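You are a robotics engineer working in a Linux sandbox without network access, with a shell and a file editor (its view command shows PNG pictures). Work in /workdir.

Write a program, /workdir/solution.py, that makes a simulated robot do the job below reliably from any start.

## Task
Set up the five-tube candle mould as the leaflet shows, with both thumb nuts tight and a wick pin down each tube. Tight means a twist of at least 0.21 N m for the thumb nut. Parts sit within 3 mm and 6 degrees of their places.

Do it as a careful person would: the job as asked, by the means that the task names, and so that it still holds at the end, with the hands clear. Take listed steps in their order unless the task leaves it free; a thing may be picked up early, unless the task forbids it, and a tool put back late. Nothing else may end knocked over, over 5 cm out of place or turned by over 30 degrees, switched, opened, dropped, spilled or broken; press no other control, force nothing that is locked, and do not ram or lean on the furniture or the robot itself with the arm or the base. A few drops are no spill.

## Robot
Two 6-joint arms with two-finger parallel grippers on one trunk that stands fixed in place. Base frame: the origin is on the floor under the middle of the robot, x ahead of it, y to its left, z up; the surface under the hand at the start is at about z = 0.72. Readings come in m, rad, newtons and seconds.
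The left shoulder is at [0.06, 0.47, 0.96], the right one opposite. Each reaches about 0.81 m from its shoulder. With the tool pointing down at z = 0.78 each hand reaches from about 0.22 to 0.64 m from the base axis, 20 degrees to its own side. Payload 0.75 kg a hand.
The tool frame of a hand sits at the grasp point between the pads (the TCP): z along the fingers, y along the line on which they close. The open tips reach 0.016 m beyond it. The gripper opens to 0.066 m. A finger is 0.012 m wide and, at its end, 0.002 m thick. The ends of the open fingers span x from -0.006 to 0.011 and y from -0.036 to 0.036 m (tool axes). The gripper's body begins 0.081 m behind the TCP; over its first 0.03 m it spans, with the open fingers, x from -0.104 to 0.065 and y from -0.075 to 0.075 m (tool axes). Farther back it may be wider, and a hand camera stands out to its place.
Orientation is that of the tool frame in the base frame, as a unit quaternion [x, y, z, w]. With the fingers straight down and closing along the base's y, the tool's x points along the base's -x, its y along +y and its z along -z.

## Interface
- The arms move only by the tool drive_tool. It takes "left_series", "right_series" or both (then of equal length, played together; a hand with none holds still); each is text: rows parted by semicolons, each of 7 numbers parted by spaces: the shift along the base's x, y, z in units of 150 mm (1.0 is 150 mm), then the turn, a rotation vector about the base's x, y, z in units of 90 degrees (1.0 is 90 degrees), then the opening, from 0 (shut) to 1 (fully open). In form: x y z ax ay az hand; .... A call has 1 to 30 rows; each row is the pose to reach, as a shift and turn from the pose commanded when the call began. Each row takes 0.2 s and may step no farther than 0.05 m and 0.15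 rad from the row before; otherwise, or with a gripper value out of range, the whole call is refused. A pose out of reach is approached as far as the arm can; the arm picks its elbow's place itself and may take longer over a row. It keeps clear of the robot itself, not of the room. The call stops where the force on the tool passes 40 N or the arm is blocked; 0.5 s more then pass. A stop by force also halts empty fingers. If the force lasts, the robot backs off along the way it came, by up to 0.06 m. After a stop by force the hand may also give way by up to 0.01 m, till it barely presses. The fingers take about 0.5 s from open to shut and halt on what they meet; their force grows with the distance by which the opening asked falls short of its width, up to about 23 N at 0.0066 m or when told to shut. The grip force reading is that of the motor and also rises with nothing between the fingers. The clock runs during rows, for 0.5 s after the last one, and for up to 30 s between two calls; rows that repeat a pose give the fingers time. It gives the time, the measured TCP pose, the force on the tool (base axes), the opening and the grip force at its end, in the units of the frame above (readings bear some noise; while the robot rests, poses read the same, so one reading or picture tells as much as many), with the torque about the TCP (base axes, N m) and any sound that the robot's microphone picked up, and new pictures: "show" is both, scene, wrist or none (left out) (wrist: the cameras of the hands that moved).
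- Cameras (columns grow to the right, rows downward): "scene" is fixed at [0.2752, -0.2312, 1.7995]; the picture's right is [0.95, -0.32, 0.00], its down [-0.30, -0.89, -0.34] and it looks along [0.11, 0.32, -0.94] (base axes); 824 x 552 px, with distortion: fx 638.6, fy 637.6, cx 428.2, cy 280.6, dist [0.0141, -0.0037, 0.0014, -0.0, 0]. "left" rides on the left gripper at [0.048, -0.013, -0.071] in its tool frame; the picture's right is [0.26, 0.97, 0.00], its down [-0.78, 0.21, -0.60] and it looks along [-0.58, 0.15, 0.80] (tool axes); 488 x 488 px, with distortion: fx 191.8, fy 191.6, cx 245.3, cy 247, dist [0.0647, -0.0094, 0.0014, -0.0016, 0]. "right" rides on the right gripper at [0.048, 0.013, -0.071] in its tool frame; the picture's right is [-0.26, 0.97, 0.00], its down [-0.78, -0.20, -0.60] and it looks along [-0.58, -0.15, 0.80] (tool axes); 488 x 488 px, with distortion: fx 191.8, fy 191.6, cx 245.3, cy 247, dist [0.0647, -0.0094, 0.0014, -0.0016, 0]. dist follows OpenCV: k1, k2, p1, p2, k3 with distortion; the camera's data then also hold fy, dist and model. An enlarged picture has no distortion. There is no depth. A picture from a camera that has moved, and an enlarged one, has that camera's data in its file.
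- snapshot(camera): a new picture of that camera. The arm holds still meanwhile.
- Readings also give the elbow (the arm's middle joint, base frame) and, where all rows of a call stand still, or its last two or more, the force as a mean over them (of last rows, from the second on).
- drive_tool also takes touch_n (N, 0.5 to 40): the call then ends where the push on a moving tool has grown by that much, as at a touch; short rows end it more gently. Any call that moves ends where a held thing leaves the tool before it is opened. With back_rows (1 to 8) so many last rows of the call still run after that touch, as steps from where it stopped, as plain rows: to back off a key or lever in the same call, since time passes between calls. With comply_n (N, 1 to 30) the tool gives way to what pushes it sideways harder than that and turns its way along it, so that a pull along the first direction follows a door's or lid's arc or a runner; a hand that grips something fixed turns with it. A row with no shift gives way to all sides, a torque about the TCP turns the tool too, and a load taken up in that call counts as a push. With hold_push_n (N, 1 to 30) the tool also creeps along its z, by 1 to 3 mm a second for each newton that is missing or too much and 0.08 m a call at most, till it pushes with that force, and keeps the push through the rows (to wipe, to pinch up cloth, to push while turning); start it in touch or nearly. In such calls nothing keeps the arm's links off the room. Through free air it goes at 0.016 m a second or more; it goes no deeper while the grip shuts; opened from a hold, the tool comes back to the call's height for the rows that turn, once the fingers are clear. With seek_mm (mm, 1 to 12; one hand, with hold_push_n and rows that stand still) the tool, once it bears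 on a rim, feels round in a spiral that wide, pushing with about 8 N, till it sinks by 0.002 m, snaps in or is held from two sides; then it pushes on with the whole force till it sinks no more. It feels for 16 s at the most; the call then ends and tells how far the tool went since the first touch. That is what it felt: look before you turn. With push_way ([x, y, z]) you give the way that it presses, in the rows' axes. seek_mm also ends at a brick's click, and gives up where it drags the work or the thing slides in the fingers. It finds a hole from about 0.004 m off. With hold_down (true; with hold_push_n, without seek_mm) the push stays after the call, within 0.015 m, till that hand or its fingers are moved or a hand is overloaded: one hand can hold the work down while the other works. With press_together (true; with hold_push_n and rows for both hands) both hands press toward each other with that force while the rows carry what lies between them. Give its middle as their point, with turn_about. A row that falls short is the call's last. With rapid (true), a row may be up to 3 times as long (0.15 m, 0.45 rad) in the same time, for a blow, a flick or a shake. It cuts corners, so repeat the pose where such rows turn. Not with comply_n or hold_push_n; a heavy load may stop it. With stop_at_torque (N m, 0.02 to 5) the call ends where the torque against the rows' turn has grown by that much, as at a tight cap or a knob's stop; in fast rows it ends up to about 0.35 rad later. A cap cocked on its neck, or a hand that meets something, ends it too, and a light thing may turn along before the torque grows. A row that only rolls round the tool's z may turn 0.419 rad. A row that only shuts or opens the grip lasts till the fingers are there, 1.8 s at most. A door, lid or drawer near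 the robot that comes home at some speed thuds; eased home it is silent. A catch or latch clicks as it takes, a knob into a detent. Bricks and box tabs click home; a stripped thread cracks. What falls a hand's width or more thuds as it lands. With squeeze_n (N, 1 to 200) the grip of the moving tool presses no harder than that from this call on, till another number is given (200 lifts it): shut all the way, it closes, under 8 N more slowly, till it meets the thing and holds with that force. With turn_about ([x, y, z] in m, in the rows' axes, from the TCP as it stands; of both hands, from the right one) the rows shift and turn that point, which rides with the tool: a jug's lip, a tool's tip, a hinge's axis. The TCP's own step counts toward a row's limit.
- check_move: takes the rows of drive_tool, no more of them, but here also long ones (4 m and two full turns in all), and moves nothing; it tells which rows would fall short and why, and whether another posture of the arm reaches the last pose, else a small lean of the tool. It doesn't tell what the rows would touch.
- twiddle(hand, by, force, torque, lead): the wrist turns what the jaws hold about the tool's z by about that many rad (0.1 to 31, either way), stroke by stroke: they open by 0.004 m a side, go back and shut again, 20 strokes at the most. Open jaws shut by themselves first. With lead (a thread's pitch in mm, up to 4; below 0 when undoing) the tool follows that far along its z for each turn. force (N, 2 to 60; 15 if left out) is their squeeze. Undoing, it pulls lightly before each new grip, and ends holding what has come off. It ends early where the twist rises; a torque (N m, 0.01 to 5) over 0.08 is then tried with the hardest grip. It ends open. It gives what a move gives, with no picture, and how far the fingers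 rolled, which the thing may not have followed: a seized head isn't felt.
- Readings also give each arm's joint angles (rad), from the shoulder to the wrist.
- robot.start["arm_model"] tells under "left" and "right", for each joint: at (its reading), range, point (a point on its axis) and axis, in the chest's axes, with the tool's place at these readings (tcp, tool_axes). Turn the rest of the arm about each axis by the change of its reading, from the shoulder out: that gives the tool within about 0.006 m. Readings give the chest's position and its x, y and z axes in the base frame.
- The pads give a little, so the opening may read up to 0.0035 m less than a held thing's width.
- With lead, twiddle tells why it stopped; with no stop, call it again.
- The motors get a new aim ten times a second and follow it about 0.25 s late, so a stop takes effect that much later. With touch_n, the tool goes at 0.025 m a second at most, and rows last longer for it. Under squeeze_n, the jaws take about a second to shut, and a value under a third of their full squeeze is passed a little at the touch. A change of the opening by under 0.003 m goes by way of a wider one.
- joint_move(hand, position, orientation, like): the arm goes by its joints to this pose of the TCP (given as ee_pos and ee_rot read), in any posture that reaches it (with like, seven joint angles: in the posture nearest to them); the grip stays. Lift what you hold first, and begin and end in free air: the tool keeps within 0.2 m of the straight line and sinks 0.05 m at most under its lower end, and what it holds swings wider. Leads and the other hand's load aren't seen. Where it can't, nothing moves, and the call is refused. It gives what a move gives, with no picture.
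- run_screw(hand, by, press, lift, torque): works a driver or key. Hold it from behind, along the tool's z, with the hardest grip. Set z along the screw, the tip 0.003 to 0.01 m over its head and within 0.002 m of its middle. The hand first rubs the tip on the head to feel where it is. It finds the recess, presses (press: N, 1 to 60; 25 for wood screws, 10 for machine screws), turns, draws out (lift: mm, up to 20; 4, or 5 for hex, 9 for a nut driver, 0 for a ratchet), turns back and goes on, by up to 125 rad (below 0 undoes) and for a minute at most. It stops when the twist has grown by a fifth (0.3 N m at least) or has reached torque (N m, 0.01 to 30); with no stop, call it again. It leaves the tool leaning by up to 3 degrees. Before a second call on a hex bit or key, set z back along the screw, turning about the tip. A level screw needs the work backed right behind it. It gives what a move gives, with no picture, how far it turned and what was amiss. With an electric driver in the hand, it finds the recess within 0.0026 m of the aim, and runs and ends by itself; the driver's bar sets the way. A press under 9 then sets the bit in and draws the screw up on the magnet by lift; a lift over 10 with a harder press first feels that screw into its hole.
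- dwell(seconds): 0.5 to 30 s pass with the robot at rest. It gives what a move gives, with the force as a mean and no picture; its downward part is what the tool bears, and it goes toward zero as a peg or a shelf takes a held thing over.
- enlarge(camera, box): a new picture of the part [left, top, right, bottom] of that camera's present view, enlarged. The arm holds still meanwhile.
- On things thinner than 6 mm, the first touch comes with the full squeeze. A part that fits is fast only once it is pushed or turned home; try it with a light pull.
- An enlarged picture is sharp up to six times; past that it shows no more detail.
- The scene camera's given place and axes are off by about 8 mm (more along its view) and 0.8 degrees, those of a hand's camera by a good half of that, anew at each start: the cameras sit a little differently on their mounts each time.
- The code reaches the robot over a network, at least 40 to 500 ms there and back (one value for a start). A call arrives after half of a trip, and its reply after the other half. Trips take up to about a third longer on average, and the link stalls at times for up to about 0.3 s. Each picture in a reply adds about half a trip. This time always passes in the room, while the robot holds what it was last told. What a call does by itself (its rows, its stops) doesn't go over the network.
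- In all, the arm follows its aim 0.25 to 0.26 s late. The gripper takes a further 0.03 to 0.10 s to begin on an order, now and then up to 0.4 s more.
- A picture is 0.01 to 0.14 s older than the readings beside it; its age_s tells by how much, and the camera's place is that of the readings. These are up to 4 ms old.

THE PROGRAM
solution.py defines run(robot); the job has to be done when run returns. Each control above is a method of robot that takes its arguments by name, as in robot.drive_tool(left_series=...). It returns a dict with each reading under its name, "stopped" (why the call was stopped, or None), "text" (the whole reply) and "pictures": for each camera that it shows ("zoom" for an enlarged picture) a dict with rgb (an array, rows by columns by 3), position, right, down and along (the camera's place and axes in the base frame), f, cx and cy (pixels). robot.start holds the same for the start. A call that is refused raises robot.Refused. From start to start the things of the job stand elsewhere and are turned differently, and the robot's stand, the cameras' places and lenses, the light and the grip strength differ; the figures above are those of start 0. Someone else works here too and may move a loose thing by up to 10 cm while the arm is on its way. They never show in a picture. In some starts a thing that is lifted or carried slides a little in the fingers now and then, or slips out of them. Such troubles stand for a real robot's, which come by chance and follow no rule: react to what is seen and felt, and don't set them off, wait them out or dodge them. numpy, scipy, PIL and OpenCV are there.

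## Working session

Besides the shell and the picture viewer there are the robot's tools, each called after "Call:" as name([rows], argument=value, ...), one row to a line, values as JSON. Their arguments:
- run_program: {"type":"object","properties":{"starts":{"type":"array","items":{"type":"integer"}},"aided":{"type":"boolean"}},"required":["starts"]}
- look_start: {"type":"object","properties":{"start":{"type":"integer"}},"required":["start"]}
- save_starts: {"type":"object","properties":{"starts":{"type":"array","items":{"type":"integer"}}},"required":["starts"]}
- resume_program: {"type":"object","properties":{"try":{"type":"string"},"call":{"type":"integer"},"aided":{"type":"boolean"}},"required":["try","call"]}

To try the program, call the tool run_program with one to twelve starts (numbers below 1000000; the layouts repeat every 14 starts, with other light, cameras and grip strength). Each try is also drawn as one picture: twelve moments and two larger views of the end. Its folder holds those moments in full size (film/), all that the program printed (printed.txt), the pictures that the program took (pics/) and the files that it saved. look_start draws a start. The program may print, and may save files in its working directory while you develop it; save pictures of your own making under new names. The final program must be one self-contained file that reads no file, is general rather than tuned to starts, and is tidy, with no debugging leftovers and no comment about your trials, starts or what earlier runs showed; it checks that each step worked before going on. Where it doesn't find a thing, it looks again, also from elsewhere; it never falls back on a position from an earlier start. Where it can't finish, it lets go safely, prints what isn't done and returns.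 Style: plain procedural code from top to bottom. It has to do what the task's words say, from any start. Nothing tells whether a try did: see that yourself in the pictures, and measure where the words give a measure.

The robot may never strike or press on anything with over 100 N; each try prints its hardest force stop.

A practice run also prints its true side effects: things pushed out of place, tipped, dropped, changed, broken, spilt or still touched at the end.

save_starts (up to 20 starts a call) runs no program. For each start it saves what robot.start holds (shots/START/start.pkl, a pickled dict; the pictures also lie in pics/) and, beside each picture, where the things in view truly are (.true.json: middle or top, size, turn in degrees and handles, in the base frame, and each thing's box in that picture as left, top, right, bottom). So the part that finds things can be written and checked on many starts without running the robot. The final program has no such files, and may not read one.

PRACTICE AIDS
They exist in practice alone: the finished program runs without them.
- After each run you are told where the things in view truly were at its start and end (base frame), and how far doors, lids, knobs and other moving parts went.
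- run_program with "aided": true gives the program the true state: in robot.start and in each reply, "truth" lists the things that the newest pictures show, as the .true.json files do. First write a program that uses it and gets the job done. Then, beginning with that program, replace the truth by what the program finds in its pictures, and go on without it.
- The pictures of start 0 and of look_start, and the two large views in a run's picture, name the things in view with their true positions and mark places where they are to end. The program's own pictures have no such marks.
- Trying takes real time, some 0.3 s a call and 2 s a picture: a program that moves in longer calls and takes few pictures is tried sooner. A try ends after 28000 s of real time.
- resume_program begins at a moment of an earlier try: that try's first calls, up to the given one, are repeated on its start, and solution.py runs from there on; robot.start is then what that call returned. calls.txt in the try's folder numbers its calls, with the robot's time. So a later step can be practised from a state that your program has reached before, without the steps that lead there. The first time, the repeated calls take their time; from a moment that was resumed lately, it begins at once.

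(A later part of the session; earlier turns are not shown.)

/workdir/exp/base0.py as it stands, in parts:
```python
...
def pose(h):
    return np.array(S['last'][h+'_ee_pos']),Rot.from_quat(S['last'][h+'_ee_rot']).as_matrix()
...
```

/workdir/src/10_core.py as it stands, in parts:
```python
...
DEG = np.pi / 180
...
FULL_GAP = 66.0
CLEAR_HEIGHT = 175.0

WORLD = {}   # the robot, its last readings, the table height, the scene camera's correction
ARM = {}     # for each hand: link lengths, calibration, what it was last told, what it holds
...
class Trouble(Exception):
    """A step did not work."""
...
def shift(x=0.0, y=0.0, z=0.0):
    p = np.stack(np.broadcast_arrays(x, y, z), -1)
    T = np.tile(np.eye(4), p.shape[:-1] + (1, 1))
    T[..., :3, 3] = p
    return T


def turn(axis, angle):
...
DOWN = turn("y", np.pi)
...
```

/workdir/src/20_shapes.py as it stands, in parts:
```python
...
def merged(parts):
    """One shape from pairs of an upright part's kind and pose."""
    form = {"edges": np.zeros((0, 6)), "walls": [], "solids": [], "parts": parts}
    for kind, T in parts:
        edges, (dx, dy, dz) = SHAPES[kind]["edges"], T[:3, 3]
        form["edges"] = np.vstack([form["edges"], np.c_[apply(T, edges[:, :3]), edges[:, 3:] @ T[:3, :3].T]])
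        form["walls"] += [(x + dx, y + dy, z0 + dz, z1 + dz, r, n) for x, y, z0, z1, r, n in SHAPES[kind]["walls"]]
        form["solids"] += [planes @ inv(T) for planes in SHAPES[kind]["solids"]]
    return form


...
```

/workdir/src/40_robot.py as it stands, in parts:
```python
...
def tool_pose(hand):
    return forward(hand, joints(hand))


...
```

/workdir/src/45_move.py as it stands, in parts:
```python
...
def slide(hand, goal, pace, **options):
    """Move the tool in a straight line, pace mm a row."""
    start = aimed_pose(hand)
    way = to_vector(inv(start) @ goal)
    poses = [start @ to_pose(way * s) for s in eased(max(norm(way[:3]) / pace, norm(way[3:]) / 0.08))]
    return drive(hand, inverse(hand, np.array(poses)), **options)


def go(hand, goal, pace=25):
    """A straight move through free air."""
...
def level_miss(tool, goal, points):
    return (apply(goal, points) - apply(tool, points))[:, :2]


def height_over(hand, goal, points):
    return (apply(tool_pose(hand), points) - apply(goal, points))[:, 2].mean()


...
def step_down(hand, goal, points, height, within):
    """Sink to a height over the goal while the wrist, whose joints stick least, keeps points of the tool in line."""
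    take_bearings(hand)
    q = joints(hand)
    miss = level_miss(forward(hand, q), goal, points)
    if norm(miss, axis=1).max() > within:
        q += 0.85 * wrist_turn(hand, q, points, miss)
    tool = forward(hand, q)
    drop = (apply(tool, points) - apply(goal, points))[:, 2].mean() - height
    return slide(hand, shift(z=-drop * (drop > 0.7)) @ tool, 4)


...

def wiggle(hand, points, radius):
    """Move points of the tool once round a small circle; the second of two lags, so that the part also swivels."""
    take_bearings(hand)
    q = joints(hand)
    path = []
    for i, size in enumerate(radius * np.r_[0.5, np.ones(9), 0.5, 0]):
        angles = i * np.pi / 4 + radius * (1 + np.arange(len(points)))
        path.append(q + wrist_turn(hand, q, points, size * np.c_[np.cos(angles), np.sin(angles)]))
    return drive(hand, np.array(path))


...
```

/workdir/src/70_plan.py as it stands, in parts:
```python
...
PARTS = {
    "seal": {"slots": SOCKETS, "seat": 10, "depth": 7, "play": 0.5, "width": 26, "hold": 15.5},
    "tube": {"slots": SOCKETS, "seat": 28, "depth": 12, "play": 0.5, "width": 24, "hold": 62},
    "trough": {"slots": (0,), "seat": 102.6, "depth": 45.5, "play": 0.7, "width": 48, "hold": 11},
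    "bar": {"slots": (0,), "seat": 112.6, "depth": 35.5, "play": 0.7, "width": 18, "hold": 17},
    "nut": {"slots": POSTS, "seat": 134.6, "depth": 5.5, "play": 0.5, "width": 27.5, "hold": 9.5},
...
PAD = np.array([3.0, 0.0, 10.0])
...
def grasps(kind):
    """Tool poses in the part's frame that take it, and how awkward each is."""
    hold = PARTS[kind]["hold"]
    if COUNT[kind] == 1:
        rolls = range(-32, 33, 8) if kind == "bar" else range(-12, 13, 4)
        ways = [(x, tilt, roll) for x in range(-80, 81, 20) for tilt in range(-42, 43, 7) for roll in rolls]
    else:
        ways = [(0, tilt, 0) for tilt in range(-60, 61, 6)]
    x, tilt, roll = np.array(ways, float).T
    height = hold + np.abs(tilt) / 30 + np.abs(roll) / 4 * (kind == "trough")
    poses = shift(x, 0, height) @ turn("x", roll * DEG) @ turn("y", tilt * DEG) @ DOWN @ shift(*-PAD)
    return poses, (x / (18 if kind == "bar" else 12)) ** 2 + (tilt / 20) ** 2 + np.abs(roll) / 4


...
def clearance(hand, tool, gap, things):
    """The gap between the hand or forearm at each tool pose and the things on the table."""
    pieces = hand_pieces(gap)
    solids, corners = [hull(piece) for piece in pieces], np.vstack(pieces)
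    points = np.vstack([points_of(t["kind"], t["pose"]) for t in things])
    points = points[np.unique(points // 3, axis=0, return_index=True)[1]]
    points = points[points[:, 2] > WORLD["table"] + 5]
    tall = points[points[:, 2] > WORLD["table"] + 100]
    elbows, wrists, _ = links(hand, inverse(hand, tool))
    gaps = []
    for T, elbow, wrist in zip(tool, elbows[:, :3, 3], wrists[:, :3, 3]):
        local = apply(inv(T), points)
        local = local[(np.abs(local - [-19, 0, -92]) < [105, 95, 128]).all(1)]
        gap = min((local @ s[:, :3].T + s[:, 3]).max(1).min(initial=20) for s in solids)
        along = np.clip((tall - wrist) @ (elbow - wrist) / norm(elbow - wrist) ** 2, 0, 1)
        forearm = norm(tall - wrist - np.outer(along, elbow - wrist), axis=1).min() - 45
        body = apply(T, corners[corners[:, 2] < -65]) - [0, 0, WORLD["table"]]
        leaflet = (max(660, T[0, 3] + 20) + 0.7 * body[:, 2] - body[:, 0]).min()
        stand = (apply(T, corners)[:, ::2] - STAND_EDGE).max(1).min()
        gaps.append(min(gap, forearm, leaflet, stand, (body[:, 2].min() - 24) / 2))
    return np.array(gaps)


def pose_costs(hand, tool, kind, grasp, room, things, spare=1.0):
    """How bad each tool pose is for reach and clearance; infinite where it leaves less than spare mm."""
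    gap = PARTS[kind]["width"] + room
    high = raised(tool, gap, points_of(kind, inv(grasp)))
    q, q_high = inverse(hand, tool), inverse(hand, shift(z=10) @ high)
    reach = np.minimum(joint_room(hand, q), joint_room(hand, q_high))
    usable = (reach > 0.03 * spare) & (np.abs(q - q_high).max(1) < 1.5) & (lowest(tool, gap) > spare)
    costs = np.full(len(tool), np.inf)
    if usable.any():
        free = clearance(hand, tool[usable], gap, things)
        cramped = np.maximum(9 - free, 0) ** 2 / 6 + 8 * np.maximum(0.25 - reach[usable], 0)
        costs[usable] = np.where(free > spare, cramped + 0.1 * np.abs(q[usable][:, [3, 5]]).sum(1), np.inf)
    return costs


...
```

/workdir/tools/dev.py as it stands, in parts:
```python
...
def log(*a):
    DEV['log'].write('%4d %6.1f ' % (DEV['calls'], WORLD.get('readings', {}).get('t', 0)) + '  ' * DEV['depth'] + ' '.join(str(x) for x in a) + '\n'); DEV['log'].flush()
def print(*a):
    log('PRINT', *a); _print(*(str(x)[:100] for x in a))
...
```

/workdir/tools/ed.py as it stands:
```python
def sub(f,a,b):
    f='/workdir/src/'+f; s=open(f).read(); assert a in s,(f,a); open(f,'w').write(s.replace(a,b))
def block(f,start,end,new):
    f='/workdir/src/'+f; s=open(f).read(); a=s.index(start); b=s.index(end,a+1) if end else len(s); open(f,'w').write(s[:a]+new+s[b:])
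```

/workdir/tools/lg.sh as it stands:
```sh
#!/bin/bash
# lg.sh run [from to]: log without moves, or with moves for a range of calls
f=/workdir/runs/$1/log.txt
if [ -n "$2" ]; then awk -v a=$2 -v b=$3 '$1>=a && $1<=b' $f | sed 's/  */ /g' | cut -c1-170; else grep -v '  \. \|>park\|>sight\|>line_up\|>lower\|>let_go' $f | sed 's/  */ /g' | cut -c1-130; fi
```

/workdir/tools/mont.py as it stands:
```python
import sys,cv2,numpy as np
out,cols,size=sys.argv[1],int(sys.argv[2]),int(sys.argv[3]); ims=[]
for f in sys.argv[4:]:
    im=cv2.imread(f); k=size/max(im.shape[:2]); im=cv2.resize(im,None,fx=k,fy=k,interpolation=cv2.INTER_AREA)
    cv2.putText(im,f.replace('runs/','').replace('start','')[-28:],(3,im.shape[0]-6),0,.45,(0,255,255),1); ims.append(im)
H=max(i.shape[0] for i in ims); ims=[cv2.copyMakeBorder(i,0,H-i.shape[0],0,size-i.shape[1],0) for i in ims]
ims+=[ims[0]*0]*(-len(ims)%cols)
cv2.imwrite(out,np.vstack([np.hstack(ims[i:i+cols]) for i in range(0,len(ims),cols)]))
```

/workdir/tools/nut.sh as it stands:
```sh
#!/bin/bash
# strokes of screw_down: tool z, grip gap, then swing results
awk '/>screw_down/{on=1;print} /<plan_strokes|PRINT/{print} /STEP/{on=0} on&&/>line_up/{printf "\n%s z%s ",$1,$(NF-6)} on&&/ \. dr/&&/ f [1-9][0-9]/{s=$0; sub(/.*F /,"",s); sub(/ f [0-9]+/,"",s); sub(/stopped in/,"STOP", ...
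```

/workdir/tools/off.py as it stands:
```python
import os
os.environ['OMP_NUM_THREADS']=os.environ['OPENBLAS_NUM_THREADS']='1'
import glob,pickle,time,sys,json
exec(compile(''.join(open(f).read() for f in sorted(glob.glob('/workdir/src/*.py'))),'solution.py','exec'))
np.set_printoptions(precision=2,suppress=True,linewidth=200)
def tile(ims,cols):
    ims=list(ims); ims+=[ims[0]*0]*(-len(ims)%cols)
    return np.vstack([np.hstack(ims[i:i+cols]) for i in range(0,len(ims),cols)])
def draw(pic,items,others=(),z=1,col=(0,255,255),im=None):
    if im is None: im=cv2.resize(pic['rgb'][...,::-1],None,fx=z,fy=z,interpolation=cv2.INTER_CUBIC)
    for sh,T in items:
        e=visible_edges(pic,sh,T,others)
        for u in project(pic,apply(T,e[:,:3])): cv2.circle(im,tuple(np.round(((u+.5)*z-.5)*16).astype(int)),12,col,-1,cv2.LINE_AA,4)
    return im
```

View /workdir/v/a.jpg

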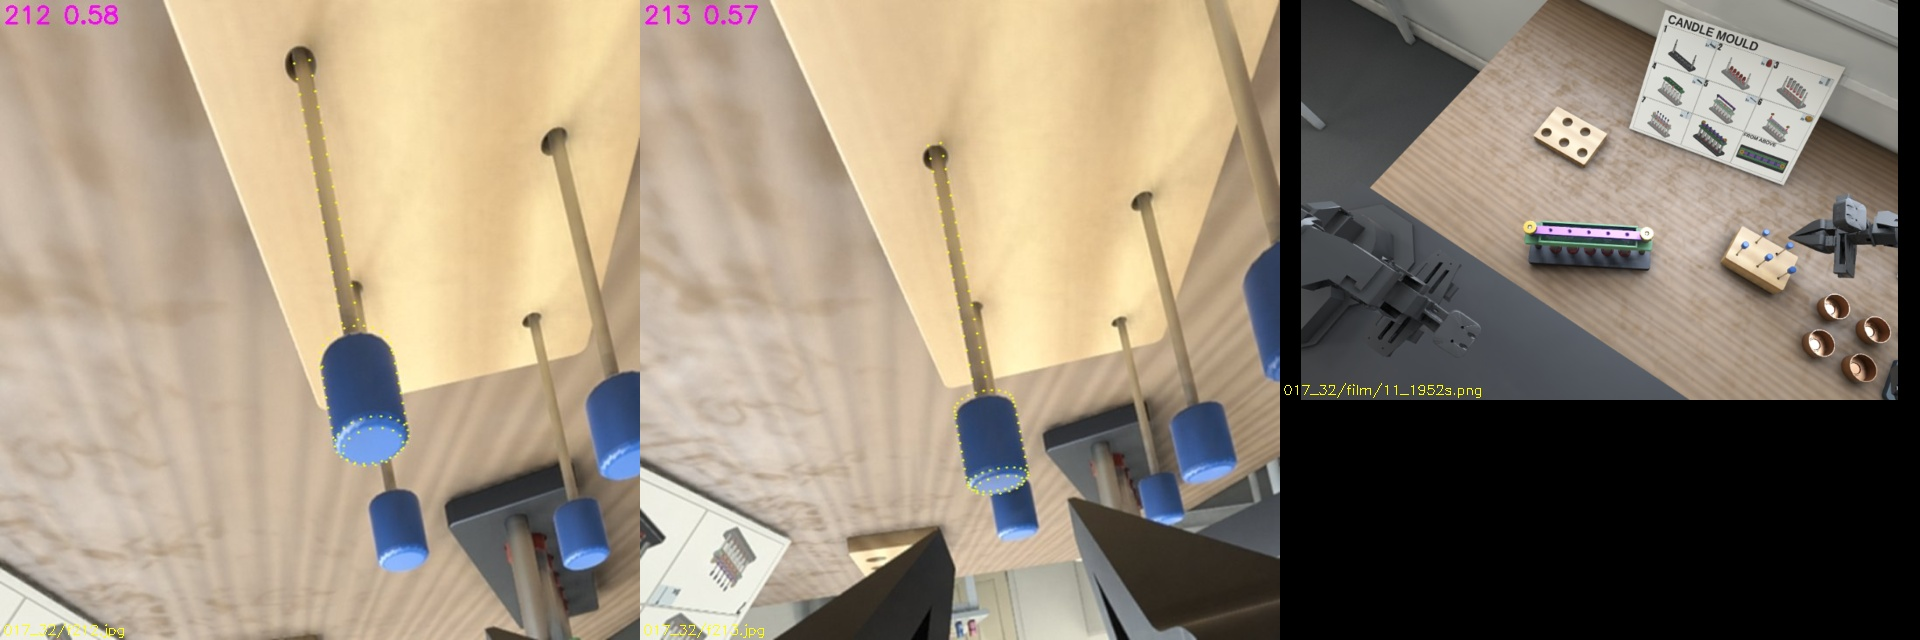

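```bash
cd /workdir
python3 tools/why.py 5,nut,662,-118 10,seal,739,265 11,seal,629,50; python3 - <<'E'
import glob,re,collections,numpy as np
S=collections.defaultdict(list)
for f in glob.glob('/workdir/runs/01[3-7]*/log.txt'):
    ctx=None;kind=None
    for l in open(f):
        m=re.search(r'>(\w+) ',l)
        if m:
            if m[1] in('take','check_seat','screw_down'): kind=re.search(r'(\w+)@',l)[1]
            if m[1] not in('park',): ctx=m[1]
        m=re.search(r'score ([\d.]+) n (\d+)',l)
        if m:
            S[ctx,kind].append(float(m[1]))
            if ctx=='sight_mould': ctx='after'
for k in sorted(S,key=str):
    if k[1]: print(k,len(S[k]),np.sort(S[k])[:9],np.median(S[k]))
E
```

```text
5,nut,662,-118 520
   -5.5 pin/p8 -5.1 pin/p4 -4.7 pin/p5 right [  0. -24. -32.] 10 0.04 -0.6
   -5.6 pin/p8 -4.4 pin/p5 -0.9 block/p1 right [  0. -32. -16.] 6 0.03 0.3
   -6.7 pin/p8 -4.4 pin/p5 -2.3 pin/p4 right [  0. -28. -24.] 7 0.05 -0.3
   -7.3 table -6.7 block/p6 -6.4 pin/p4 right [  0. -52.   8.] 5 0.04 1.8
   -15.6 pin/p8 -10.0 table -9.7 pin/p4 right [  0. -56.   0.] 5 0.03 3.2
10,seal,739,265 361
   9.8 table 12.2 tube/p0 12.7 tube/p1 left [  0. -32. -24.] 2 0.03 6.0
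   8.4 table 16.7 rack/p4 18.1 tube/p6 left [ 0. 20. 32.] 22 0.02 5.6
   7.0 tube/p0 7.2 tube/p1 8.1 table left [  0. -36. -16.] 1 0.02 6.6
   6.9 table 7.0 tube/p1 8.8 tube/p0 left [  0. -40.   0.] 35 0.02 8.5
   6.0 table 6.0 tube/p1 9.4 tube/p0 left [  0. -40.  -8.] 0 0.03 7.5
11,seal,629,50 379
   9.6 seal/p6 9.6 table 10.9 tube/p3 left [  0. -32. -24.] 0 0.04 5.6
   9.0 table 13.2 seal/p2 13.3 seal/p4 left [  0. -20.  32.] 27 0.02 5.4
   5.5 tube/p4 7.9 table 9.7 tube/p2 left [  0. -36. -16.] 34 0.03 6.1
   3.2 table 6.4 tube/p4 7.0 seal/p6 left [  0. -44.   0.] 31 0.04 8.2
   2.3 table 4.4 seal/p6 6.2 tube/p4 left [  0. -44.  -8.] 32 0.05 7.1Traceback (most recent call last):
  File "<stdin>", line 8, in <module>
TypeError: 'NoneType' object is not subscriptable
```

```bash
cd /workdir
cp -r src /workdir/v/src_017; python3 - <<'E'
import glob,re,collections,numpy as np
S=collections.defaultdict(list)
for f in glob.glob('/workdir/runs/01[3-7]*/log.txt'):
    ctx=None;kind=None
    for l in open(f):
        m=re.search(r'>(\w+) ',l)
        if m:
            k=re.search(r'(\w+)@',l)
            if k and m[1] in('take','check_seat','screw_down'): kind=k[1]
            if m[1] not in('park',): ctx=m[1]
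        m=re.search(r'score ([\d.]+) n (\d+)',l)
        if m:
            S[ctx,kind].append(float(m[1]))
            if ctx=='sight_mould': ctx='after'
for k in sorted(S,key=str):
    if k[1]: print(*k,len(S[k]),*np.sort(S[k])[:8],'med',np.median(S[k]).round(2))
E
tools/nut.sh 017_start32 | cut -c1-110 | sed -n 12,34p
```

```text
after nut 127 0.5 0.51 0.51 0.51 0.51 0.51 0.51 0.51 med 0.58
check_seat bar 5 0.69 0.7 0.7 0.73 0.75 med 0.7
check_seat nut 11 0.08 0.11 0.25 0.33 0.52 0.56 0.57 0.58 med 0.56
check_seat pin 8 0.3 0.33 0.48 0.49 0.54 0.57 0.58 0.64 med 0.52
check_seat seal 65 0.64 0.64 0.64 0.64 0.65 0.66 0.67 0.67 med 0.74
check_seat trough 8 0.57 0.59 0.59 0.62 0.62 0.64 0.64 0.7 med 0.62
check_seat tube 41 0.42 0.46 0.58 0.59 0.62 0.62 0.62 0.62 med 0.68
sight_held bar 36 0.58 0.59 0.6 0.61 0.63 0.66 0.68 0.69 med 0.72
sight_held nut 26 0.52 0.52 0.53 0.54 0.55 0.55 0.55 0.56 med 0.6
sight_held pin 18 0.51 0.53 0.55 0.55 0.55 0.56 0.58 0.62 med 0.64
sight_held seal 210 0.51 0.53 0.54 0.55 0.55 0.55 0.56 0.56 med 0.67
sight_held trough 26 0.53 0.55 0.55 0.57 0.58 0.59 0.59 0.59 med 0.62
sight_held tube 125 0.49 0.51 0.53 0.54 0.55 0.55 0.57 0.57 med 0.7
sight_mould bar 7 0.02 0.44 0.53 0.54 0.58 0.58 0.6 med 0.54
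sight_mould nut 138 0.46 0.46 0.53 0.53 0.56 0.56 0.56 0.57 med 0.64
sight_mould pin 7 0.0 0.48 0.5 0.57 0.61 0.7 0.71 med 0.57
sight_mould seal 72 0.43 0.43 0.48 0.49 0.49 0.5 0.5 0.5 med 0.57
sight_mould trough 8 0.47 0.5 0.55 0.58 0.58 0.6 0.61 0.7 med 0.58
sight_mould tube 43 0.44 0.5 0.51 0.51 0.53 0.53 0.54 0.54 med 0.6
take bar 37 0.14 0.64 0.65 0.65 0.66 0.66 0.68 0.71 med 0.76
take nut 16 0.5 0.52 0.52 0.53 0.53 0.56 0.56 0.56 med 0.56
take pin 14 0.56 0.57 0.58 0.58 0.59 0.59 0.6 0.6 med 0.6
take seal 150 0.0 0.0 0.0 0.0 0.0 0.0 0.0 0.0 med 0.62
take trough 18 0.56 0.58 0.59 0.59 0.6 0.6 0.61 0.61 med 0.63
take tube 82 0.53 0.54 0.57 0.57 0.59 0.59 0.6 0.61 med 0.68
608 z]/6 [-1. -2. -0.] Mz -0.03 g 25.5 | [4. 5. 1.] Mz -0.03 g 25.5 | [-11. -18. -5.] Mz 0.11 g 24.8 | 
619 z879.6]/6 [-2. -3. 2.] Mz 0.0 g 26.6 | [6. 6. 6.] Mz 0.0 g 26.6 | [-11. -18. -2.] Mz 0.11 g 26.6 | 
630 z878.9]/6 [2. 2. 5.] Mz -0.1 g 25.4 | [6. 8. 7.] Mz -0.06 g 25.4 | [ -8. -12. 1.] Mz 0.14 g 24.8 | 
640 z878.6]/6 [1. 2. 4.] Mz 0.0 g 26.7 | [9. 9. 9.] Mz -0.13 g 26.7 | [-10. -16. -0.] Mz 0.14 g 26.7 | 
652 z877.9]/6 [ 1. -2. 5.] Mz -0.05 g 25.3 | [9. 9. 9.] Mz -0.07 g 25.2 | [-10. -17. 0.] Mz 0.12 g 25.1 | 
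663 z877.3]/6 [-5. -6. -0.] Mz -0.08 g 26.7 | [-2. -3. 2.] Mz -0.04 g 26.7 | [-4. -6. 1.] Mz 0.12 g 26.7 | 
673 z876.7]/6 [5. 5. 5.] Mz -0.05 g 24.8 | [7. 7. 8.] Mz -0.04 g 24.8 | [-4. -4. -0.] Mz -0.03 g 0.3 STOP row 
683 z876.8]/6 [ 9. 10. 8.] Mz -0.02 g 24.9 | [ 8. 10. 10.] Mz 0.02 g 24.9 | [ -8. -11. -3.] Mz 0.04 g 22.2 STO
693 z876.6]/6 [7. 9. 7.] Mz -0.14 g 25.2 | [10. 12. 8.] Mz -0.09 g 25.2 | [10. 9. 2.] Mz 0.31 g 24.9 | 
703 z876.7]/6 [2. 5. 5.] Mz -0.13 g 25.3 | [2. 3. 4.] Mz -0.08 g 25.3 | [-7. -7. -3.] Mz 0.15 g 22.7 STOP row 
714 z876.9]/6 [ 9. 11. 7.] Mz -0.09 g 25.3 | [ 9. 11. 6.] Mz -0.05 g 25.3 | [10. 11. 1.] Mz 0.36 g 25.7 | 
725 z876.8]/6 [-1. 0. 5.] Mz -0.12 g 25.4 | [4. 6. 7.] Mz -0.12 g 25.4 | [-11. -13. -4.] Mz -0.17 g 25.1 STOP 
736 z876.9]/6 [5. 8. 7.] Mz -0.11 g 25.2 | [ 8. 10. 10.] Mz -0.11 g 25.1 | [9. 9. 3.] Mz 0.3 g 25.6 | 
750 z876.9]/6 [2. 3. 5.] Mz -0.08 g 25.4 | [4. 5. 7.] Mz -0.08 g 25.4 | [-11. -14. -4.] Mz -0.17 g 25.3 STOP r
762 z]/6 [-6. -6. 1.] Mz 0.02 g 25.3 | [-7. -7. 2.] Mz -0.12 g 25.3 | [ -9. -10. -3.] Mz -0.12 g 25.0 STOP row
776 z]/6 [-4. -3. 0.] Mz -0.14 g 25.5 | [-12. -15. -0.] Mz -0.17 g 25.5 | [-8. -9. -2.] Mz -0.12 g 25.0 STOP r
796 z]/6 [ -9. -11. 0.] Mz -0.14 g 25.7 | [-7. -8. 3.] Mz -0.12 g 25.7 | [-10. -13. -4.] Mz -0.02 g 25.5 STOP 
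810 z877.2]/6 [2. 1. 4.] Mz -0.2 g 25.7 | [-2. -1. 4.] Mz -0.16 g 25.7 | [-10. -13. -4.] Mz -0.02 g 24.9 STOP 
 833 1499.5 >screw_down nut@[400. -1. 857.] -120
 833 1499.5 <plan_strokes (right [-1. 0. 20.1]/6 6.63 3.67)

837 z876.9]/6 [ -8. -10. 0.] Mz -0.1 g 26.6 | [-7. -8. -1.] Mz -0.04 g 26.6 | [-11. -12. -4.] Mz -0.24 g 25.2 
848 z876.7]/6 [3. 3. 5.] Mz -0.14 g 26.5 | [-1. -2. 6.] Mz -0.12 g 26.5 | [-10. -14. -5.] Mz 0.02 g 24.9 STOP 
```

```bash
cd /workdir; tools/lg.sh 017_start32 661 722 | cut -c1-175 | grep -v "sight_mould\|line_up"; grep -h "Mz" runs/017_start3[012]/log.txt | grep -o "stopped in row.*" | sed 's/[0-9.]\+/N/g' | sort | uniq -c
```

```text
 661 1219.8 . dr r [404.2 -1.4 890.8] e [ 1.4 -0.4 -0.6] [-0.1 -0.3 0.3] F [13. 16. 1.] Mz -0.08 g 42.1 f 0 
 662 1219.8 fit f144 score 0.66 n 314 d [-0.4 0.1 -0.1 0. 0.1 0. ]
 663 1219.8 fit f145 score 0.59 n 105 d [ 0.1 0.1 -0.1 -0.3 0.2 5.5]
 664 1222.0 . dr r [401.7 -1.7 888.8] e [-1.1 -0.5 1. ] [0.2 0.3 0.1] F [ 0. 0. -3.] Mz 0.06 g 42.1 f 0 
 665 1223.8 . dr r [403.4 -1.5 876.1] e [ 0.7 -0.2 -3. ] [-0.3 -0.1 -0.3] F [3. 5. 2.] Mz -0.07 g 42.1 f 0 
 666 1225.1 . dr r [403.4 -1.7 875.6] e [ 0.7 -0.3 -3.5] [-0.3 -0.1 -0.3] F [-5. -6. -0.] Mz -0.08 g 26.7 f 33 
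 667 1226.1 . dr r [403.4 -1.7 875.6] e [-0. -0. 1.5] [ 0. 0. -0.] F [-2. -3. 2.] Mz -0.04 g 26.7 f 34 
 668 1236.9 . dr r [400.7 -1. 875.1] e [-1.1 0.3 -0.2] [-0.2 0.1 0.2] F [-4. -6. 1.] Mz 0.12 g 26.7 f 33 
 669 1238.7 . dr r [400.4 -1.9 875. ] e [-1.3 -0.7 -0.3] [-0.5 0.2 0.1] F [-6. -8. -1.] Mz -0.03 g 42.0 f 0 
 670 1242.9 . dr r [403.5 -0.3 890.3] e [1.4 2. 1.3] [ 0.2 0.6 -0.3] F [-6. -7. -0.] Mz -0.09 g 42.0 f 0 
 671 1243.8 . dr r [403.3 -1.2 891.6] e [0.4 0.1 0.7] [ 0.3 -0. 0.3] F [13. 15. 1.] Mz -0.03 g 42.0 f 0 
 672 1243.8 fit f146 score 0.66 n 310 d [-0.2 -0.3 -0.4 0. 0.1 -0. ]
 673 1243.8 fit f147 score 0.60 n 105 d [ 0.1 0. 0.1 -0.2 0.4 15.8]
 674 1246.0 . dr r [403.9 -2.2 888.3] e [ 0.7 -1.1 1. ] [-0.1 -0.2 -0.2] F [1. 0. 3.] Mz 0.08 g 42.0 f 0 
 675 1247.8 . dr r [403.3 -1.8 877.6] e [ 0. -0.5 -1. ] [-0.2 -0.2 -0.1] F [3. 3. 2.] Mz -0.08 g 42.0 f 0 
 676 1249.2 . dr r [402.9 -1.6 877.2] e [-0.3 -0.3 -1.4] [-0.1 -0.1 -0.1] F [5. 5. 5.] Mz -0.05 g 24.8 f 33 
 677 1250.2 . dr r [403.1 -1.6 877.2] e [0.1 0. 1.5] [ 0. -0. -0.] F [7. 7. 8.] Mz -0.04 g 24.8 f 33 
 678 1259.8 . dr r [400.6 -2.9 880.4] e [-0.8 -1.8 3.6] [-0.2 0.2 17.9] F [-4. -4. -0.] Mz -0.03 g 0.3 f 26 stopped in row 25 (right hand): the held thing left the tool; 
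 679 1261.1 . dr r [402.8 -3. 879.9] e [ 2.2 -0.1 -0.4] [ 0.3 -0.2 -0.2] F [3. 4. 1.] Mz 0.03 g 41.4 f 0 
 680 1265.2 . dr r [403.5 -2.5 895.7] e [-0.7 0.7 1.7] [0. 0.3 0.2] F [5. 6. 1.] Mz -0.06 g 41.4 f 0 
 681 1266.2 . dr r [404.9 -1.9 894.1] e [ 1.8 -0.8 3.8] [ 0.6 -0. 0.1] F [-4. -5. 2.] Mz 0.1 g 41.4 f 0 
 682 1266.2 fit f148 score 0.67 n 317 d [ 0.2 -0.3 -0. 0. 0.1 0. ]
 683 1266.2 fit f149 score 0.59 n 105 d [ 0. 0. 0.2 -0.1 0.3 3.4]
 684 1268.4 . dr r [403.6 -1.4 888.6] e [ 0.4 -0.9 1.4] [-0.1 -0.1 -0.2] F [ -7. -10. -0.] Mz 0.08 g 41.4 f 0 
 685 1270.2 . dr r [403.2 -1.2 877. ] e [-0.1 -0.5 -1.3] [-0.5 0.1 -0.1] F [2. 2. 3.] Mz -0.09 g 41.4 f 0 
 686 1271.5 . dr r [403.2 -1. 876.6] e [-0. -0.4 -1.7] [-0.2 -0.1 -0.1] F [ 9. 10. 8.] Mz -0.02 g 24.9 f 33 
 687 1272.5 . dr r [403.2 -1. 876.5] e [ 0. -0. 1.4] [0. 0. 0.1] F [ 8. 10. 10.] Mz 0.02 g 24.9 f 33 
 688 1278.3 . dr r [404.3 -9.7 877.5] e [ 2.7 -9.1 1.4] [-0.9 1.1 66.2] F [ -8. -11. -3.] Mz 0.04 g 22.2 f 31 stopped in row 13 (right hand): the torque grew by the amoun
 689 1280.3 . dr r [404. -9. 877.3] e [-0.3 0.7 -0.2] [ 0.1 -0.1 0.2] F [6. 7. 1.] Mz -0.04 g 40.9 f 0 
 690 1282.6 . dr r [407.4 -9. 895.2] e [ 2.7 -0.5 3.9] [ 0.7 0.1 -0.6] F [-10. -13. -1.] Mz -0.06 g 40.9 f 0 
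 691 1284.2 . dr r [404.2 -1.8 891. ] e [ 1. -1.3 0.6] [-0.4 0.3 -0.1] F [-10. -16. -1.] Mz 0.09 g 40.9 f 0 
 692 1284.2 fit f150 score 0.66 n 320 d [-0.3 0.1 -0.4 0. 0.1 0. ]
 693 1284.2 fit f151 score 0.61 n 105 d [ 0.1 0.2 0.5 -0.2 0.3 1.4]
 694 1286.6 . dr r [403.3 0.1 886.4] e [ 0.2 0.7 -0.8] [ 0.2 -0.2 0.2] F [ 9. 11. -1.] Mz -0.01 g 40.9 f 0 
 695 1288.4 . dr r [403.1 -0.4 878.1] e [-0.1 0.2 0.2] [ 0.1 -0.1 -0.1] F [3. 3. 2.] Mz -0.11 g 40.9 f 0 
 696 1289.8 . dr r [402.8 -0.8 877.3] e [-0.3 -0.3 -0.6] [ 0. 0. -0.1] F [7. 9. 7.] Mz -0.14 g 25.2 f 33 
 697 1290.8 . dr r [402.9 -0.8 877.3] e [0. 0. 1.5] [ 0.1 -0.1 -0. ] F [10. 12. 8.] Mz -0.09 g 25.2 f 33 
 698 1300.7 . dr r [403.5 -6.2 877.6] e [ 1.2 -5.2 0.5] [-0.6 0.2 0.4] F [10. 9. 2.] Mz 0.31 g 24.9 f 33 
 699 1302.1 . dr r [401.7 -2.4 878.9] e [-0.6 -1.4 1.7] [-0.2 -0. 0.1] F [-3. -5. -4.] Mz 0.06 g 41.7 f 0 
 700 1304.3 . dr r [402.2 0.5 890.1] e [ 0. 2.7 -2.8] [0.2 0.2 0.1] F [-2. -3. 1.] Mz -0.08 g 41.7 f 0 
 701 1305.5 . dr r [402.7 -0.8 891.3] e [-0.5 -0.2 0.7] [-0.2 -0. 0.1] F [-3. -4. 1.] Mz 0.08 g 41.7 f 0 
 702 1305.5 fit f152 score 0.66 n 317 d [ 0.2 0.1 -0.2 0. 0.1 -0.1]
 703 1305.5 fit f153 score 0.59 n 105 d [-0.1 0. 0.1 -0.2 0.2 -0.2]
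 704 1307.8 . dr r [402.7 -1.3 886.6] e [ 0.1 -0.8 -0.5] [-0.1 -0.1 -0.3] F [12. 15. -0.] Mz 0.12 g 41.7 f 0 
 705 1309.5 . dr r [403.5 0.1 880.5] e [0.8 0.7 2.5] [ 0.3 -0.1 0.1] F [0. 2. 3.] Mz -0.04 g 41.7 f 0 
 706 1310.5 . dr r [402.2 -1. 875.1] e [-0.6 -0.7 -3.1] [-0.1 0.2 -0. ] F [3. 5. 3.] Mz -0.09 g 41.7 f 0 
 707 1311.9 . dr r [402.3 -1.1 874.9] e [-0.5 -0.7 -3.3] [-0.1 0.1 -0. ] F [2. 5. 5.] Mz -0.13 g 25.3 f 33 
 708 1312.9 . dr r [402.3 -1. 874.9] e [0. 0. 1.5] [ 0.1 0.1 -0. ] F [2. 3. 4.] Mz -0.08 g 25.3 f 33 
 709 1318.7 . dr r [405.1 -8.6 876.9] e [ 4.4 -8. 2.3] [-0.6 0.5 63.7] F [-7. -7. -3.] Mz 0.15 g 22.7 f 32 stopped in row 14 (right hand): the torque grew by the amount a
 710 1320.5 . dr r [404.6 -8. 876.6] e [-0.5 0.5 -0.3] [-0. -0.1 0.3] F [2. 2. 1.] Mz -0.06 g 41.4 f 0 
 711 1323.1 . dr r [407.8 -8.2 894.5] e [ 2.3 -0.6 3.9] [ 0.6 0.3 -0.8] F [-11. -13. -3.] Mz -0.11 g 41.4 f 0 
 712 1324.7 . dr r [404.9 -0.6 892.3] e [ 2.2 -0.2 2. ] [ 0.4 -0.1 -0.1] F [-5. -9. 0.] Mz 0.13 g 41.4 f 0 
 713 1324.7 fit f154 score 0.66 n 319 d [-0.5 -0.2 -0.1 0. 0.1 0.1]
 714 1324.7 fit f155 score 0.60 n 106 d [-0.1 0.2 0.4 -0.3 0.3 -0.7]
 715 1326.9 . dr r [402.7 -2. 884.7] e [-0.4 -1.6 -2.7] [-0.3 0.2 -0.1] F [4. 4. 3.] Mz -0.01 g 41.4 f 0 
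 716 1328.5 . dr r [402.1 -0.1 876.4] e [-1. 0.6 -2.6] [-0.1 0.2 0.4] F [5. 6. 1.] Mz -0.07 g 41.4 f 0 
 717 1329.5 . dr r [403.1 -1.1 875.5] e [ 0.2 -0.7 -0.9] [-0.2 -0.1 0. ] F [4. 4. 2.] Mz 0.0 g 41.4 f 0 
 718 1330.8 . dr r [403.1 -1.1 875.3] e [ 0.1 -0.7 -1. ] [-0.3 -0.1 0.1] F [ 9. 11. 7.] Mz -0.09 g 25.3 f 33 
 719 1331.8 . dr r [403. -1.2 875.4] e [-0.1 -0.1 1.5] [ 0. -0. -0.] F [ 9. 11. 6.] Mz -0.05 g 25.3 f 33 
 720 1341.8 . dr r [403.2 -5. 875.9] e [ 0.7 -3.6 0.7] [-0.5 0.1 0.7] F [10. 11. 1.] Mz 0.36 g 25.7 f 33 
 721 1343.2 . dr r [401.8 -2.1 876.6] e [-0.7 -0.7 1.4] [-0.1 -0. -0. ] F [-1. -2. -3.] Mz 0.09 g 41.6 f 0 
 722 1345.4 . dr r [402. 0.6 892.7] e [-0.3 2.4 2.1] [0.5 0.2 0.1] F [-11. -14. -1.] Mz -0.1 g 41.6 f 0 
     32 stopped in row N (left hand): the torque grew by the amount asked; the commanded pose is now the measured one
      2 stopped in row N (right hand): the held thing left the tool; the commanded pose is now the measured one
     12 stopped in row N (right hand): the torque grew by the amount asked; the commanded pose is now the measured one
```

```bash
cd /workdir
python3 - <<'E'
exec(open('tools/ed.py').read())
sub('10_core.py','CLEAR_HEIGHT = 175.0\n','CLEAR_HEIGHT = 175.0\nUP = np.array([0.0, 0.0, 1.0])\n')
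sub('20_shapes.py',', "solids": [], "parts": parts}',', "solids": []}')
block('45_move.py','    return slide(hand, shift(z=-drop','def wiggle','''    return slide(hand, shift(z=0 if -2.4 < drop < 0.7 else -drop) @ tool, 4)


def way_out(tool):
    """Upward within the plane between the fingers, for each tool pose."""
    way = UP - tool[..., 2:3, 1] * tool[..., :3, 1]
    return way / norm(way, axis=-1, keepdims=True)


def line_up(hand, goal, points, height, within, way=UP):
    """Come down to a height over the goal, with points of the tool straight over their places."""
    for back in (10, 5):
        go(hand, shift(*UP * height + way * back) @ goal, 8)
        if norm(level_miss(tool_pose(hand), goal, points).mean(0)) < 1.8:
            break
    for i in range(30):
        miss = norm(level_miss(tool_pose(hand), goal, points), axis=1).max()
        above = height_over(hand, goal, points) - height
        if miss < within * (1 + i / 10) and above < 1.2 + i / 15:
            return
        step_down(hand, goal, points, height + np.clip(above, 0, min(miss, 2)) * (i < 4), 0.8 * within)
    raise Trouble("the %s hand does not get to its place" % hand)


''')
# ---- planning
sub('70_plan.py','''        ways = [(x, tilt, roll) for x in range(-80, 81, 20) for tilt in range(-42, 43, 7) for roll in rolls]
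    else:
        ways = [(0, tilt, 0) for tilt in range(-60, 61, 6)]
    x, tilt, roll = np.array(ways, float).T
    height = hold + np.abs(tilt) / 30 + np.abs(roll) / 4 * (kind == "trough")
    poses = shift(x, 0, height) @ turn("x", roll * DEG) @ turn("y", tilt * DEG) @ DOWN @ shift(*-PAD)
    return poses, (x / (18 if kind == "bar" else 12)) ** 2 + (tilt / 20) ** 2 + np.abs(roll) / 4
''','''        ways = [(x, 0, tilt, roll) for x in range(-80, 81, 20) for tilt in range(-42, 43, 7) for roll in rolls]
    else:
        tilts = range(-36, 7, 3) if kind == "pin" else range(-56, 57, 4)
        ways = [(0, higher, tilt, 0) for tilt in tilts for higher in ((0, 9) if kind in ("seal", "tube") else (0,))]
    x, higher, tilt, roll = np.array(ways, float).T
    height = PARTS[kind]["hold"] + higher + np.abs(tilt) / 30 + np.abs(roll) / 4 * (kind == "trough")
    poses = shift(x, 0, height) @ turn("x", roll * DEG) @ turn("y", tilt * DEG) @ DOWN @ shift(*-PAD)
    return poses, (x / (18 if kind == "bar" else 12)) ** 2 + higher + (tilt / 20) ** 2 + np.abs(roll) / 4
''')
sub('70_plan.py','''    """Tool poses in the part's frame that take it, and how awkward each is."""
    hold = PARTS[kind]["hold"]
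''','''    """Tool poses in the part's frame that take it, and how awkward each is. A pin's tip has to stay in view."""
''')
sub('70_plan.py','(body[:, 2].min() - 24) / 2','(body[:, 2].min() - 12) / 3')
sub('70_plan.py','''        free = clearance(hand, tool[usable], gap, things)
''','''        free = clearance(hand, tool[usable], gap, things)
        if np.abs(tool[:, 2, 1]).max() > 0.1:
            free = np.minimum(free, clearance(hand, (shift(*22 * way_out(tool).T) @ tool)[usable], gap, things))
''')
E
for L in "0 1 2 3 4 5 6" "7 8 9 10 11 12 13"; do python3 tools/t_plan.py 0 $L > /tmp/p_${L:0:1}.txt & done; wait; cat /tmp/p_0.txt /tmp/p_7.txt | sed 's/| tube.*| nut/| nut/'
```

```text
L3: | seal l12/20/2 l20/9/2 l28/15/2 l32/13/2 r24/6/8 | nut r24/11/8[r tilt 0 span 280] l20/17/8[l tilt 0 span 280] | pin r27/17/2@80 r28/17/3@40 r18/20/5@0 r12/20/4@-40 r12/20/4@-80 t 43
L6: | seal l0/14/2 l0/17/2 l8/14/2 l20/17/2 l24/13/2 | nut r4/11/8[r tilt 0 span 280] l0/10/8[l tilt 0 span 280] | pin r37/8/2@-40 l24/5/5@80 r28/13/4@-80 l36/5/4@40 r37/16/1@0 r31/12/1@-40 r28/20/4@-80 t 63
L0: | seal l0/20/2 l8/20/2 l12/9/2 l24/10/2 l24/15/2 | nut l20/17/8[l tilt 0 span 280] r20/9/6[r tilt 28 span 100] | pin r37/19/2@-80 l36/4/6@80 r37/16/2@-80 l36/4/4@40 r37/20/2@-80 l36/4/4@0 r37/19/2@-80 l36/4/6@-40 r37/20/2@-80 t 28
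L1: | seal l0/20/2 l0/20/2 l4/20/2 l24/10/2 l24/8/2 | nut r24/9/8[r tilt 0 span 280] r28/4/7[l tilt 0 span 280] | pin r27/9/2@80 r22/20/2@40 r12/12/2@0 r1/16/2@-40 r13/20/4@-80 t 18
L2: | seal l0/11/2 l4/19/2 l20/19/1 l24/15/2 l24/17/2 | nut l16/11/8[l tilt 0 span 280] r28/13/4[l tilt 0 span 280] | pin !! no hand can bring the pin to its place XX [ 529. -203.] XX [ 551. -106.] XX [ 540. -154.] XX [ 584. -190.] XX [ 594. -141.] t 23
L4: | seal l0/9/2 l0/20/2 l20/19/2 l24/9/2 l24/12/2 | nut r8/20/8[r tilt 0 span 280] l28/10/8[l tilt 0 span 280] | pin r22/16/5@-80 l12/5/4@80 r36/14/4@40 r34/16/4@0 r28/16/4@-40 r22/20/5@-80 t 91
L5: | seal l8/16/2 l20/19/2 l32/13/2 l4/10/15v(395,45) r24/12/2 l4/10/15v(395,45) r24/12/2 | nut r8/11/8[r tilt 0 span 280] !! no hand can bring the nut to its place XX [ 662. -118.] | pin r13/16/4@80 r13/15/4@40 r13/16/4@0 r12/20/4@-40 r19/20/5@-80 t 60
L9: | seal l16/18/2 l20/7/2 l24/17/2 l24/11/2 l32/13/2 | nut r0/20/8[r tilt 0 span 280] r12/13/8[l tilt 0 span 280] | pin r19/20/5@80 r13/19/4@40 r13/16/4@0 r13/17/4@-40 r13/20/4@-80 t 17
L7: | seal l0/17/2 l12/19/2 r20/15/2 l36/11/2 l28/11/2 | nut r16/12/8[r tilt 0 span 280] r16/10/8[l tilt 0 span 280] | pin r13/17/4@80 r13/16/4@40 r12/12/4@0 r13/20/4@-40 r13/20/4@-80 t 37
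L8: | seal l4/20/2 l16/20/2 r16/20/2 l20/12/2 l24/14/2 | nut r0/20/8[r tilt 0 span 280] r40/7/6[l tilt 0 span 280] | pin r37/15/1@80 r37/9/4@40 r31/19/4@0 r22/18/5@-40 r16/20/4@-80 t 37
L10: | seal l0/16/2 l0/16/2 l24/12/2 l24/15/2 l44/6/2 | nut r0/9/8[r tilt 0 span 280] r4/11/10v(265,-170) l40/5/8[l tilt 0 span 280] | pin r16/15/4@-80 l18/5/5@80 r37/9/2@40 r30/19/1@0 r16/17/1@-40 r16/20/4@-80 t 63
L11: | seal l20/19/1 l16/11/2 l32/13/2 l32/13/2 l44/6/2 | nut r4/16/8[r tilt 0 span 280] r32/11/7[l tilt 0 span 280] | pin r28/17/2@80 r28/18/3@40 r19/17/5@0 r13/20/4@-40 r13/20/4@-80 t 16
L12: | seal l0/20/2 l4/12/2 l16/20/2 l24/14/2 l24/12/2 | nut r4/20/8[r tilt 0 span 280] l24/12/8[l tilt 0 span 280] | pin r37/10/4@-40 l30/5/5@80 r37/14/4@-40 l30/5/4@40 r37/15/1@0 r37/20/4@-40 r28/20/4@-80 t 72
L13: | seal l0/15/2 l16/20/2 l20/19/2 l24/10/2 l24/2/2 | nut l0/20/8[l tilt 0 span 280] r8/18/8[r tilt 16 span 160] | pin r28/13/1@-80 l21/5/5@80 r28/17/1@-80 l21/5/5@40 r28/16/1@-80 l21/5/5@0 r37/19/2@-40 r28/20/1@-80 t 62
```

```bash
cd /workdir; ls runs | grep 016; tools/lg.sh $(ls runs | grep 016 | head -1) | grep -v "THING\|CAL" | tail -42 | grep "fit\|set_in\|lower"
```

```text
016_start7
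 83 1002.1 fit f013 score 0.48 n 630 d [-0.3 -0.1 0.1 0. -0. 0.2]
 84 1002.1 fit f014 score 0.67 n 81 d [-0.3 0. -0.3 0. 0.2 -0. ]
 101 1032.4 <lower -3.89
 105 1036.8 fit f015 score 0.49 n 52 d [-0.4 -0.1 0.5 0.1 -0.3 0. ]
 106 1036.8 fit f016 score 0.54 n 54 d [-0.4 0.2 1.9 0.3 -0.8 0.4]
 110 1044.5 fit f017 score 0.60 n 91 d [-5.5 -0.7 -0.5 -0.2 -0.9 -0. ]
 112 1046.5 fit f018 score 0.56 n 97 d [-0. 0.3 -0.6 0.1 -0.1 0. ]
 120 1057.3 fit f019 score 0.55 n 79 d [-1.4 -1.7 0.2 -1. 1. 0. ]
 120 1057.3 >set_in right 0
 123 1063.2 fit f020 score 0.64 n 80 d [ 0.1 0.8 -0.2 0.3 0.2 0. ]
 125 1064.6 fit f021 score 0.50 n 797 d [ 0.2 0.1 0.3 -0.1 -0.1 -0.1]
 126 1064.6 fit f022 score 0.64 n 79 d [-0.9 -0.1 -0.3 -0.1 0.5 -0. ]
 155 1111.1 <lower -2.65
 159 1115.3 fit f023 score 0.58 n 54 d [-0. -0.1 0. 0.1 0.1 -0. ]
 for i in range(3): fit_one('pin')
 File "solution.py", line 1562, in fit_one
 return _fit_one(*a)
 File "solution.py", line 1468, in fit_one
 return set_in(way["hand"], slot)
 File "solution.py", line 1370, in set_in
```

```bash
cd /workdir; python3 tools/mont.py v/a.jpg 3 640 runs/016_start7/f0{06,14,22}.jpg;  tools/lg.sh 016_start7 126 158 | cut -c1-100 | sed 's/ Mz.*//'
```

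```text
 126 1064.6 fit f022 score 0.64 n 79 d [-0.9 -0.1 -0.3 -0.1 0.5 -0. ]
 126 1064.6 >line_up right [339.1 -83.9 876.3]/1 [[ 2.38 0.27 125.22]] 107.50 0.50
 127 1067.2 . dr r [339.2 -83.5 991.9] e [ 0.1 0.4 -2. ] [-0. 0.2 0. ] F [ 8. 10. 2.]
 128 1068.8 . dr r [338.7 -85. 984.5] e [-0.7 -1.3 0.1] [-0.3 0.1 -0.1] F [-1. -3. 1.]
 129 1069.7 . dr r [339.2 -83.2 982.8] e [-0. 0.8 -1.8] [0.1 0.1 0. ] F [3. 4. 3.]
 130 1070.6 . dr r [339.2 -84.2 982.4] e [-0.1 -0.6 -0.4] [-0.2 -0. -0.1] F [ 0. -1. 1.]
 131 1071.6 . dr r [338.7 -84.3 982.3] e [-0.6 -0.6 -0.1] [-0.2 0.1 -0.1] F [-2. -2. -0.]
 132 1072.6 . dr r [338.8 -83.2 981.9] e [-0.4 0.5 -0.4] [0.1 0.1 0.1] F [-1. -3. -1.]
 133 1073.5 . dr r [339.2 -83.6 981.9] e [ 0.1 -0.1 0. ] [-0. -0. 0.] F [-2. -4. -1.]
 133 1073.5 >lower right [339.1 -83.9 876.3]/1 [[ 2.38 0.27 125.22]] (10 101)
 134 1075.1 . dr r [339.9 -82.8 980.7] e [0.7 0.8 2.8] [ 0.2 -0.2 -0. ] F [1. 2. 3.]
 135 1076.0 . dr r [339.4 -82.9 978.8] e [-0.4 -0.1 1.3] [-0. 0. 0.] F [2. 1. 5.]
 136 1079.1 . dr r [338.7 -82.7 974.3] e [-0.7 0.3 -4.5] [ 0.1 0.2 -0. ] F [ 0. -1. -0.]
 137 1081.0 . dr r [339.1 -82.8 966.1] e [0.1 0.6 3.9] [ 0.4 -0.3 -0. ] F [1. 1. 3.]
 138 1082.0 . dr r [338.9 -82.7 963.8] e [-0.2 0.1 -0.2] [0. 0. 0.] F [1. 1. 4.]
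 139 1082.9 . dr r [339. -82.7 961.3] e [ 0.2 0. -0.2] [-0. 0. 0.] F [1. 1. 4.]
 140 1083.9 . dr r [338.9 -82.5 959.7] e [-0.1 0.1 0.9] [-0.1 0. 0. ] F [ 0. -0. 4.]
 141 1087.0 . dr r [338.6 -83.1 957.4] e [-0.3 -0.5 -2.4] [-0.2 0. 0.1] F [2. 3. 3.]
 142 1087.9 . dr r [338.9 -82.6 955.9] e [0.3 0.4 2.5] [ 0.2 -0.1 0. ] F [1. 1. 3.]
 143 1091.1 . dr r [338.3 -83.1 953. ] e [-0.7 -0.5 -2.8] [-0.2 0.4 -0.1] F [-1. -2. 1.]
 144 1093.0 . dr r [339.4 -82.2 944.2] e [0.8 1.2 3.2] [ 0.2 -0.1 0. ] F [1. 1. 3.]
 145 1094.0 . dr r [339.3 -82.4 940.4] e [-0. -0.3 -1. ] [ 0.1 -0.1 -0. ] F [0. 2. 4.]
 146 1095.9 . dr r [338.4 -83.6 928.8] e [-0.4 -0.3 0.4] [ 0.3 -0.2 0. ] F [1. 2. 2.]
 147 1097.8 . dr r [338.2 -83.4 918.1] e [-0.1 0.1 1.3] [ 0. -0. 0.1] F [0. 0. 3.]
 148 1099.8 . dr r [338.6 -84.1 904.1] e [ 0.4 -0.3 -2. ] [-0.2 -0. 0.1] F [-1. -0. 2.]
 149 1101.7 . dr r [338.4 -84.2 893.2] e [ 0. -0.4 1.1] [-0.2 0. 0.1] F [0. 1. 3.]
 150 1103.4 . dr r [338.5 -83.8 888. ] e [ 0.1 -0.1 -1.1] [-0.2 0.1 0.1] F [ 0. -1. 3.]
 151 1105.0 . dr r [338.2 -83.5 884. ] e [-0.3 -0.1 -0.1] [ 0. -0. 0.] F [-1. -1. 2.]
 152 1106.5 . dr r [338.9 -82.6 881.1] e [0.6 0.9 1.2] [ 0.1 -0.1 0. ] F [ 0. -0. 3.]
 153 1108.0 . dr r [338.5 -82.6 877.6] e [-0.1 0.6 0.4] [ 0.1 -0. 0. ] F [ 0. -0. 4.]
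 154 1109.6 . dr r [338.3 -83.2 874. ] e [-0.2 -0.1 0.5] [ 0.2 -0. -0. ] F [1. 0. 3.]
 155 1111.1 . dr r [338.4 -83.1 873.7] e [0.2 0.1 3.7] [ 0. -0. -0.] F [-1. -2. 9.]
 155 1111.1 <lower -2.65
 155 1111.1 >let_go right
 156 1112.1 . dr r [338.6 -83.2 873.9] e [ 0.2 -0.1 -1.8] [ 0. -0. -0.] F [ 0. 0. -4.]
 157 1113.2 . dr r [338.8 -83.4 874.1] e [ 0.4 -0.3 -1.5] [-0. -0.1 0. ] F [ 1. 0. -2.]
 158 1115.3 . dr r [337.6 -84.2 902.8] e [-0.8 -1.1 -5.9] [-0.5 0.5 -0.2] F [ 0. 1. -5.]
 158 1115.3 >check_seat right pin@[338. -84. 748.] 0
```

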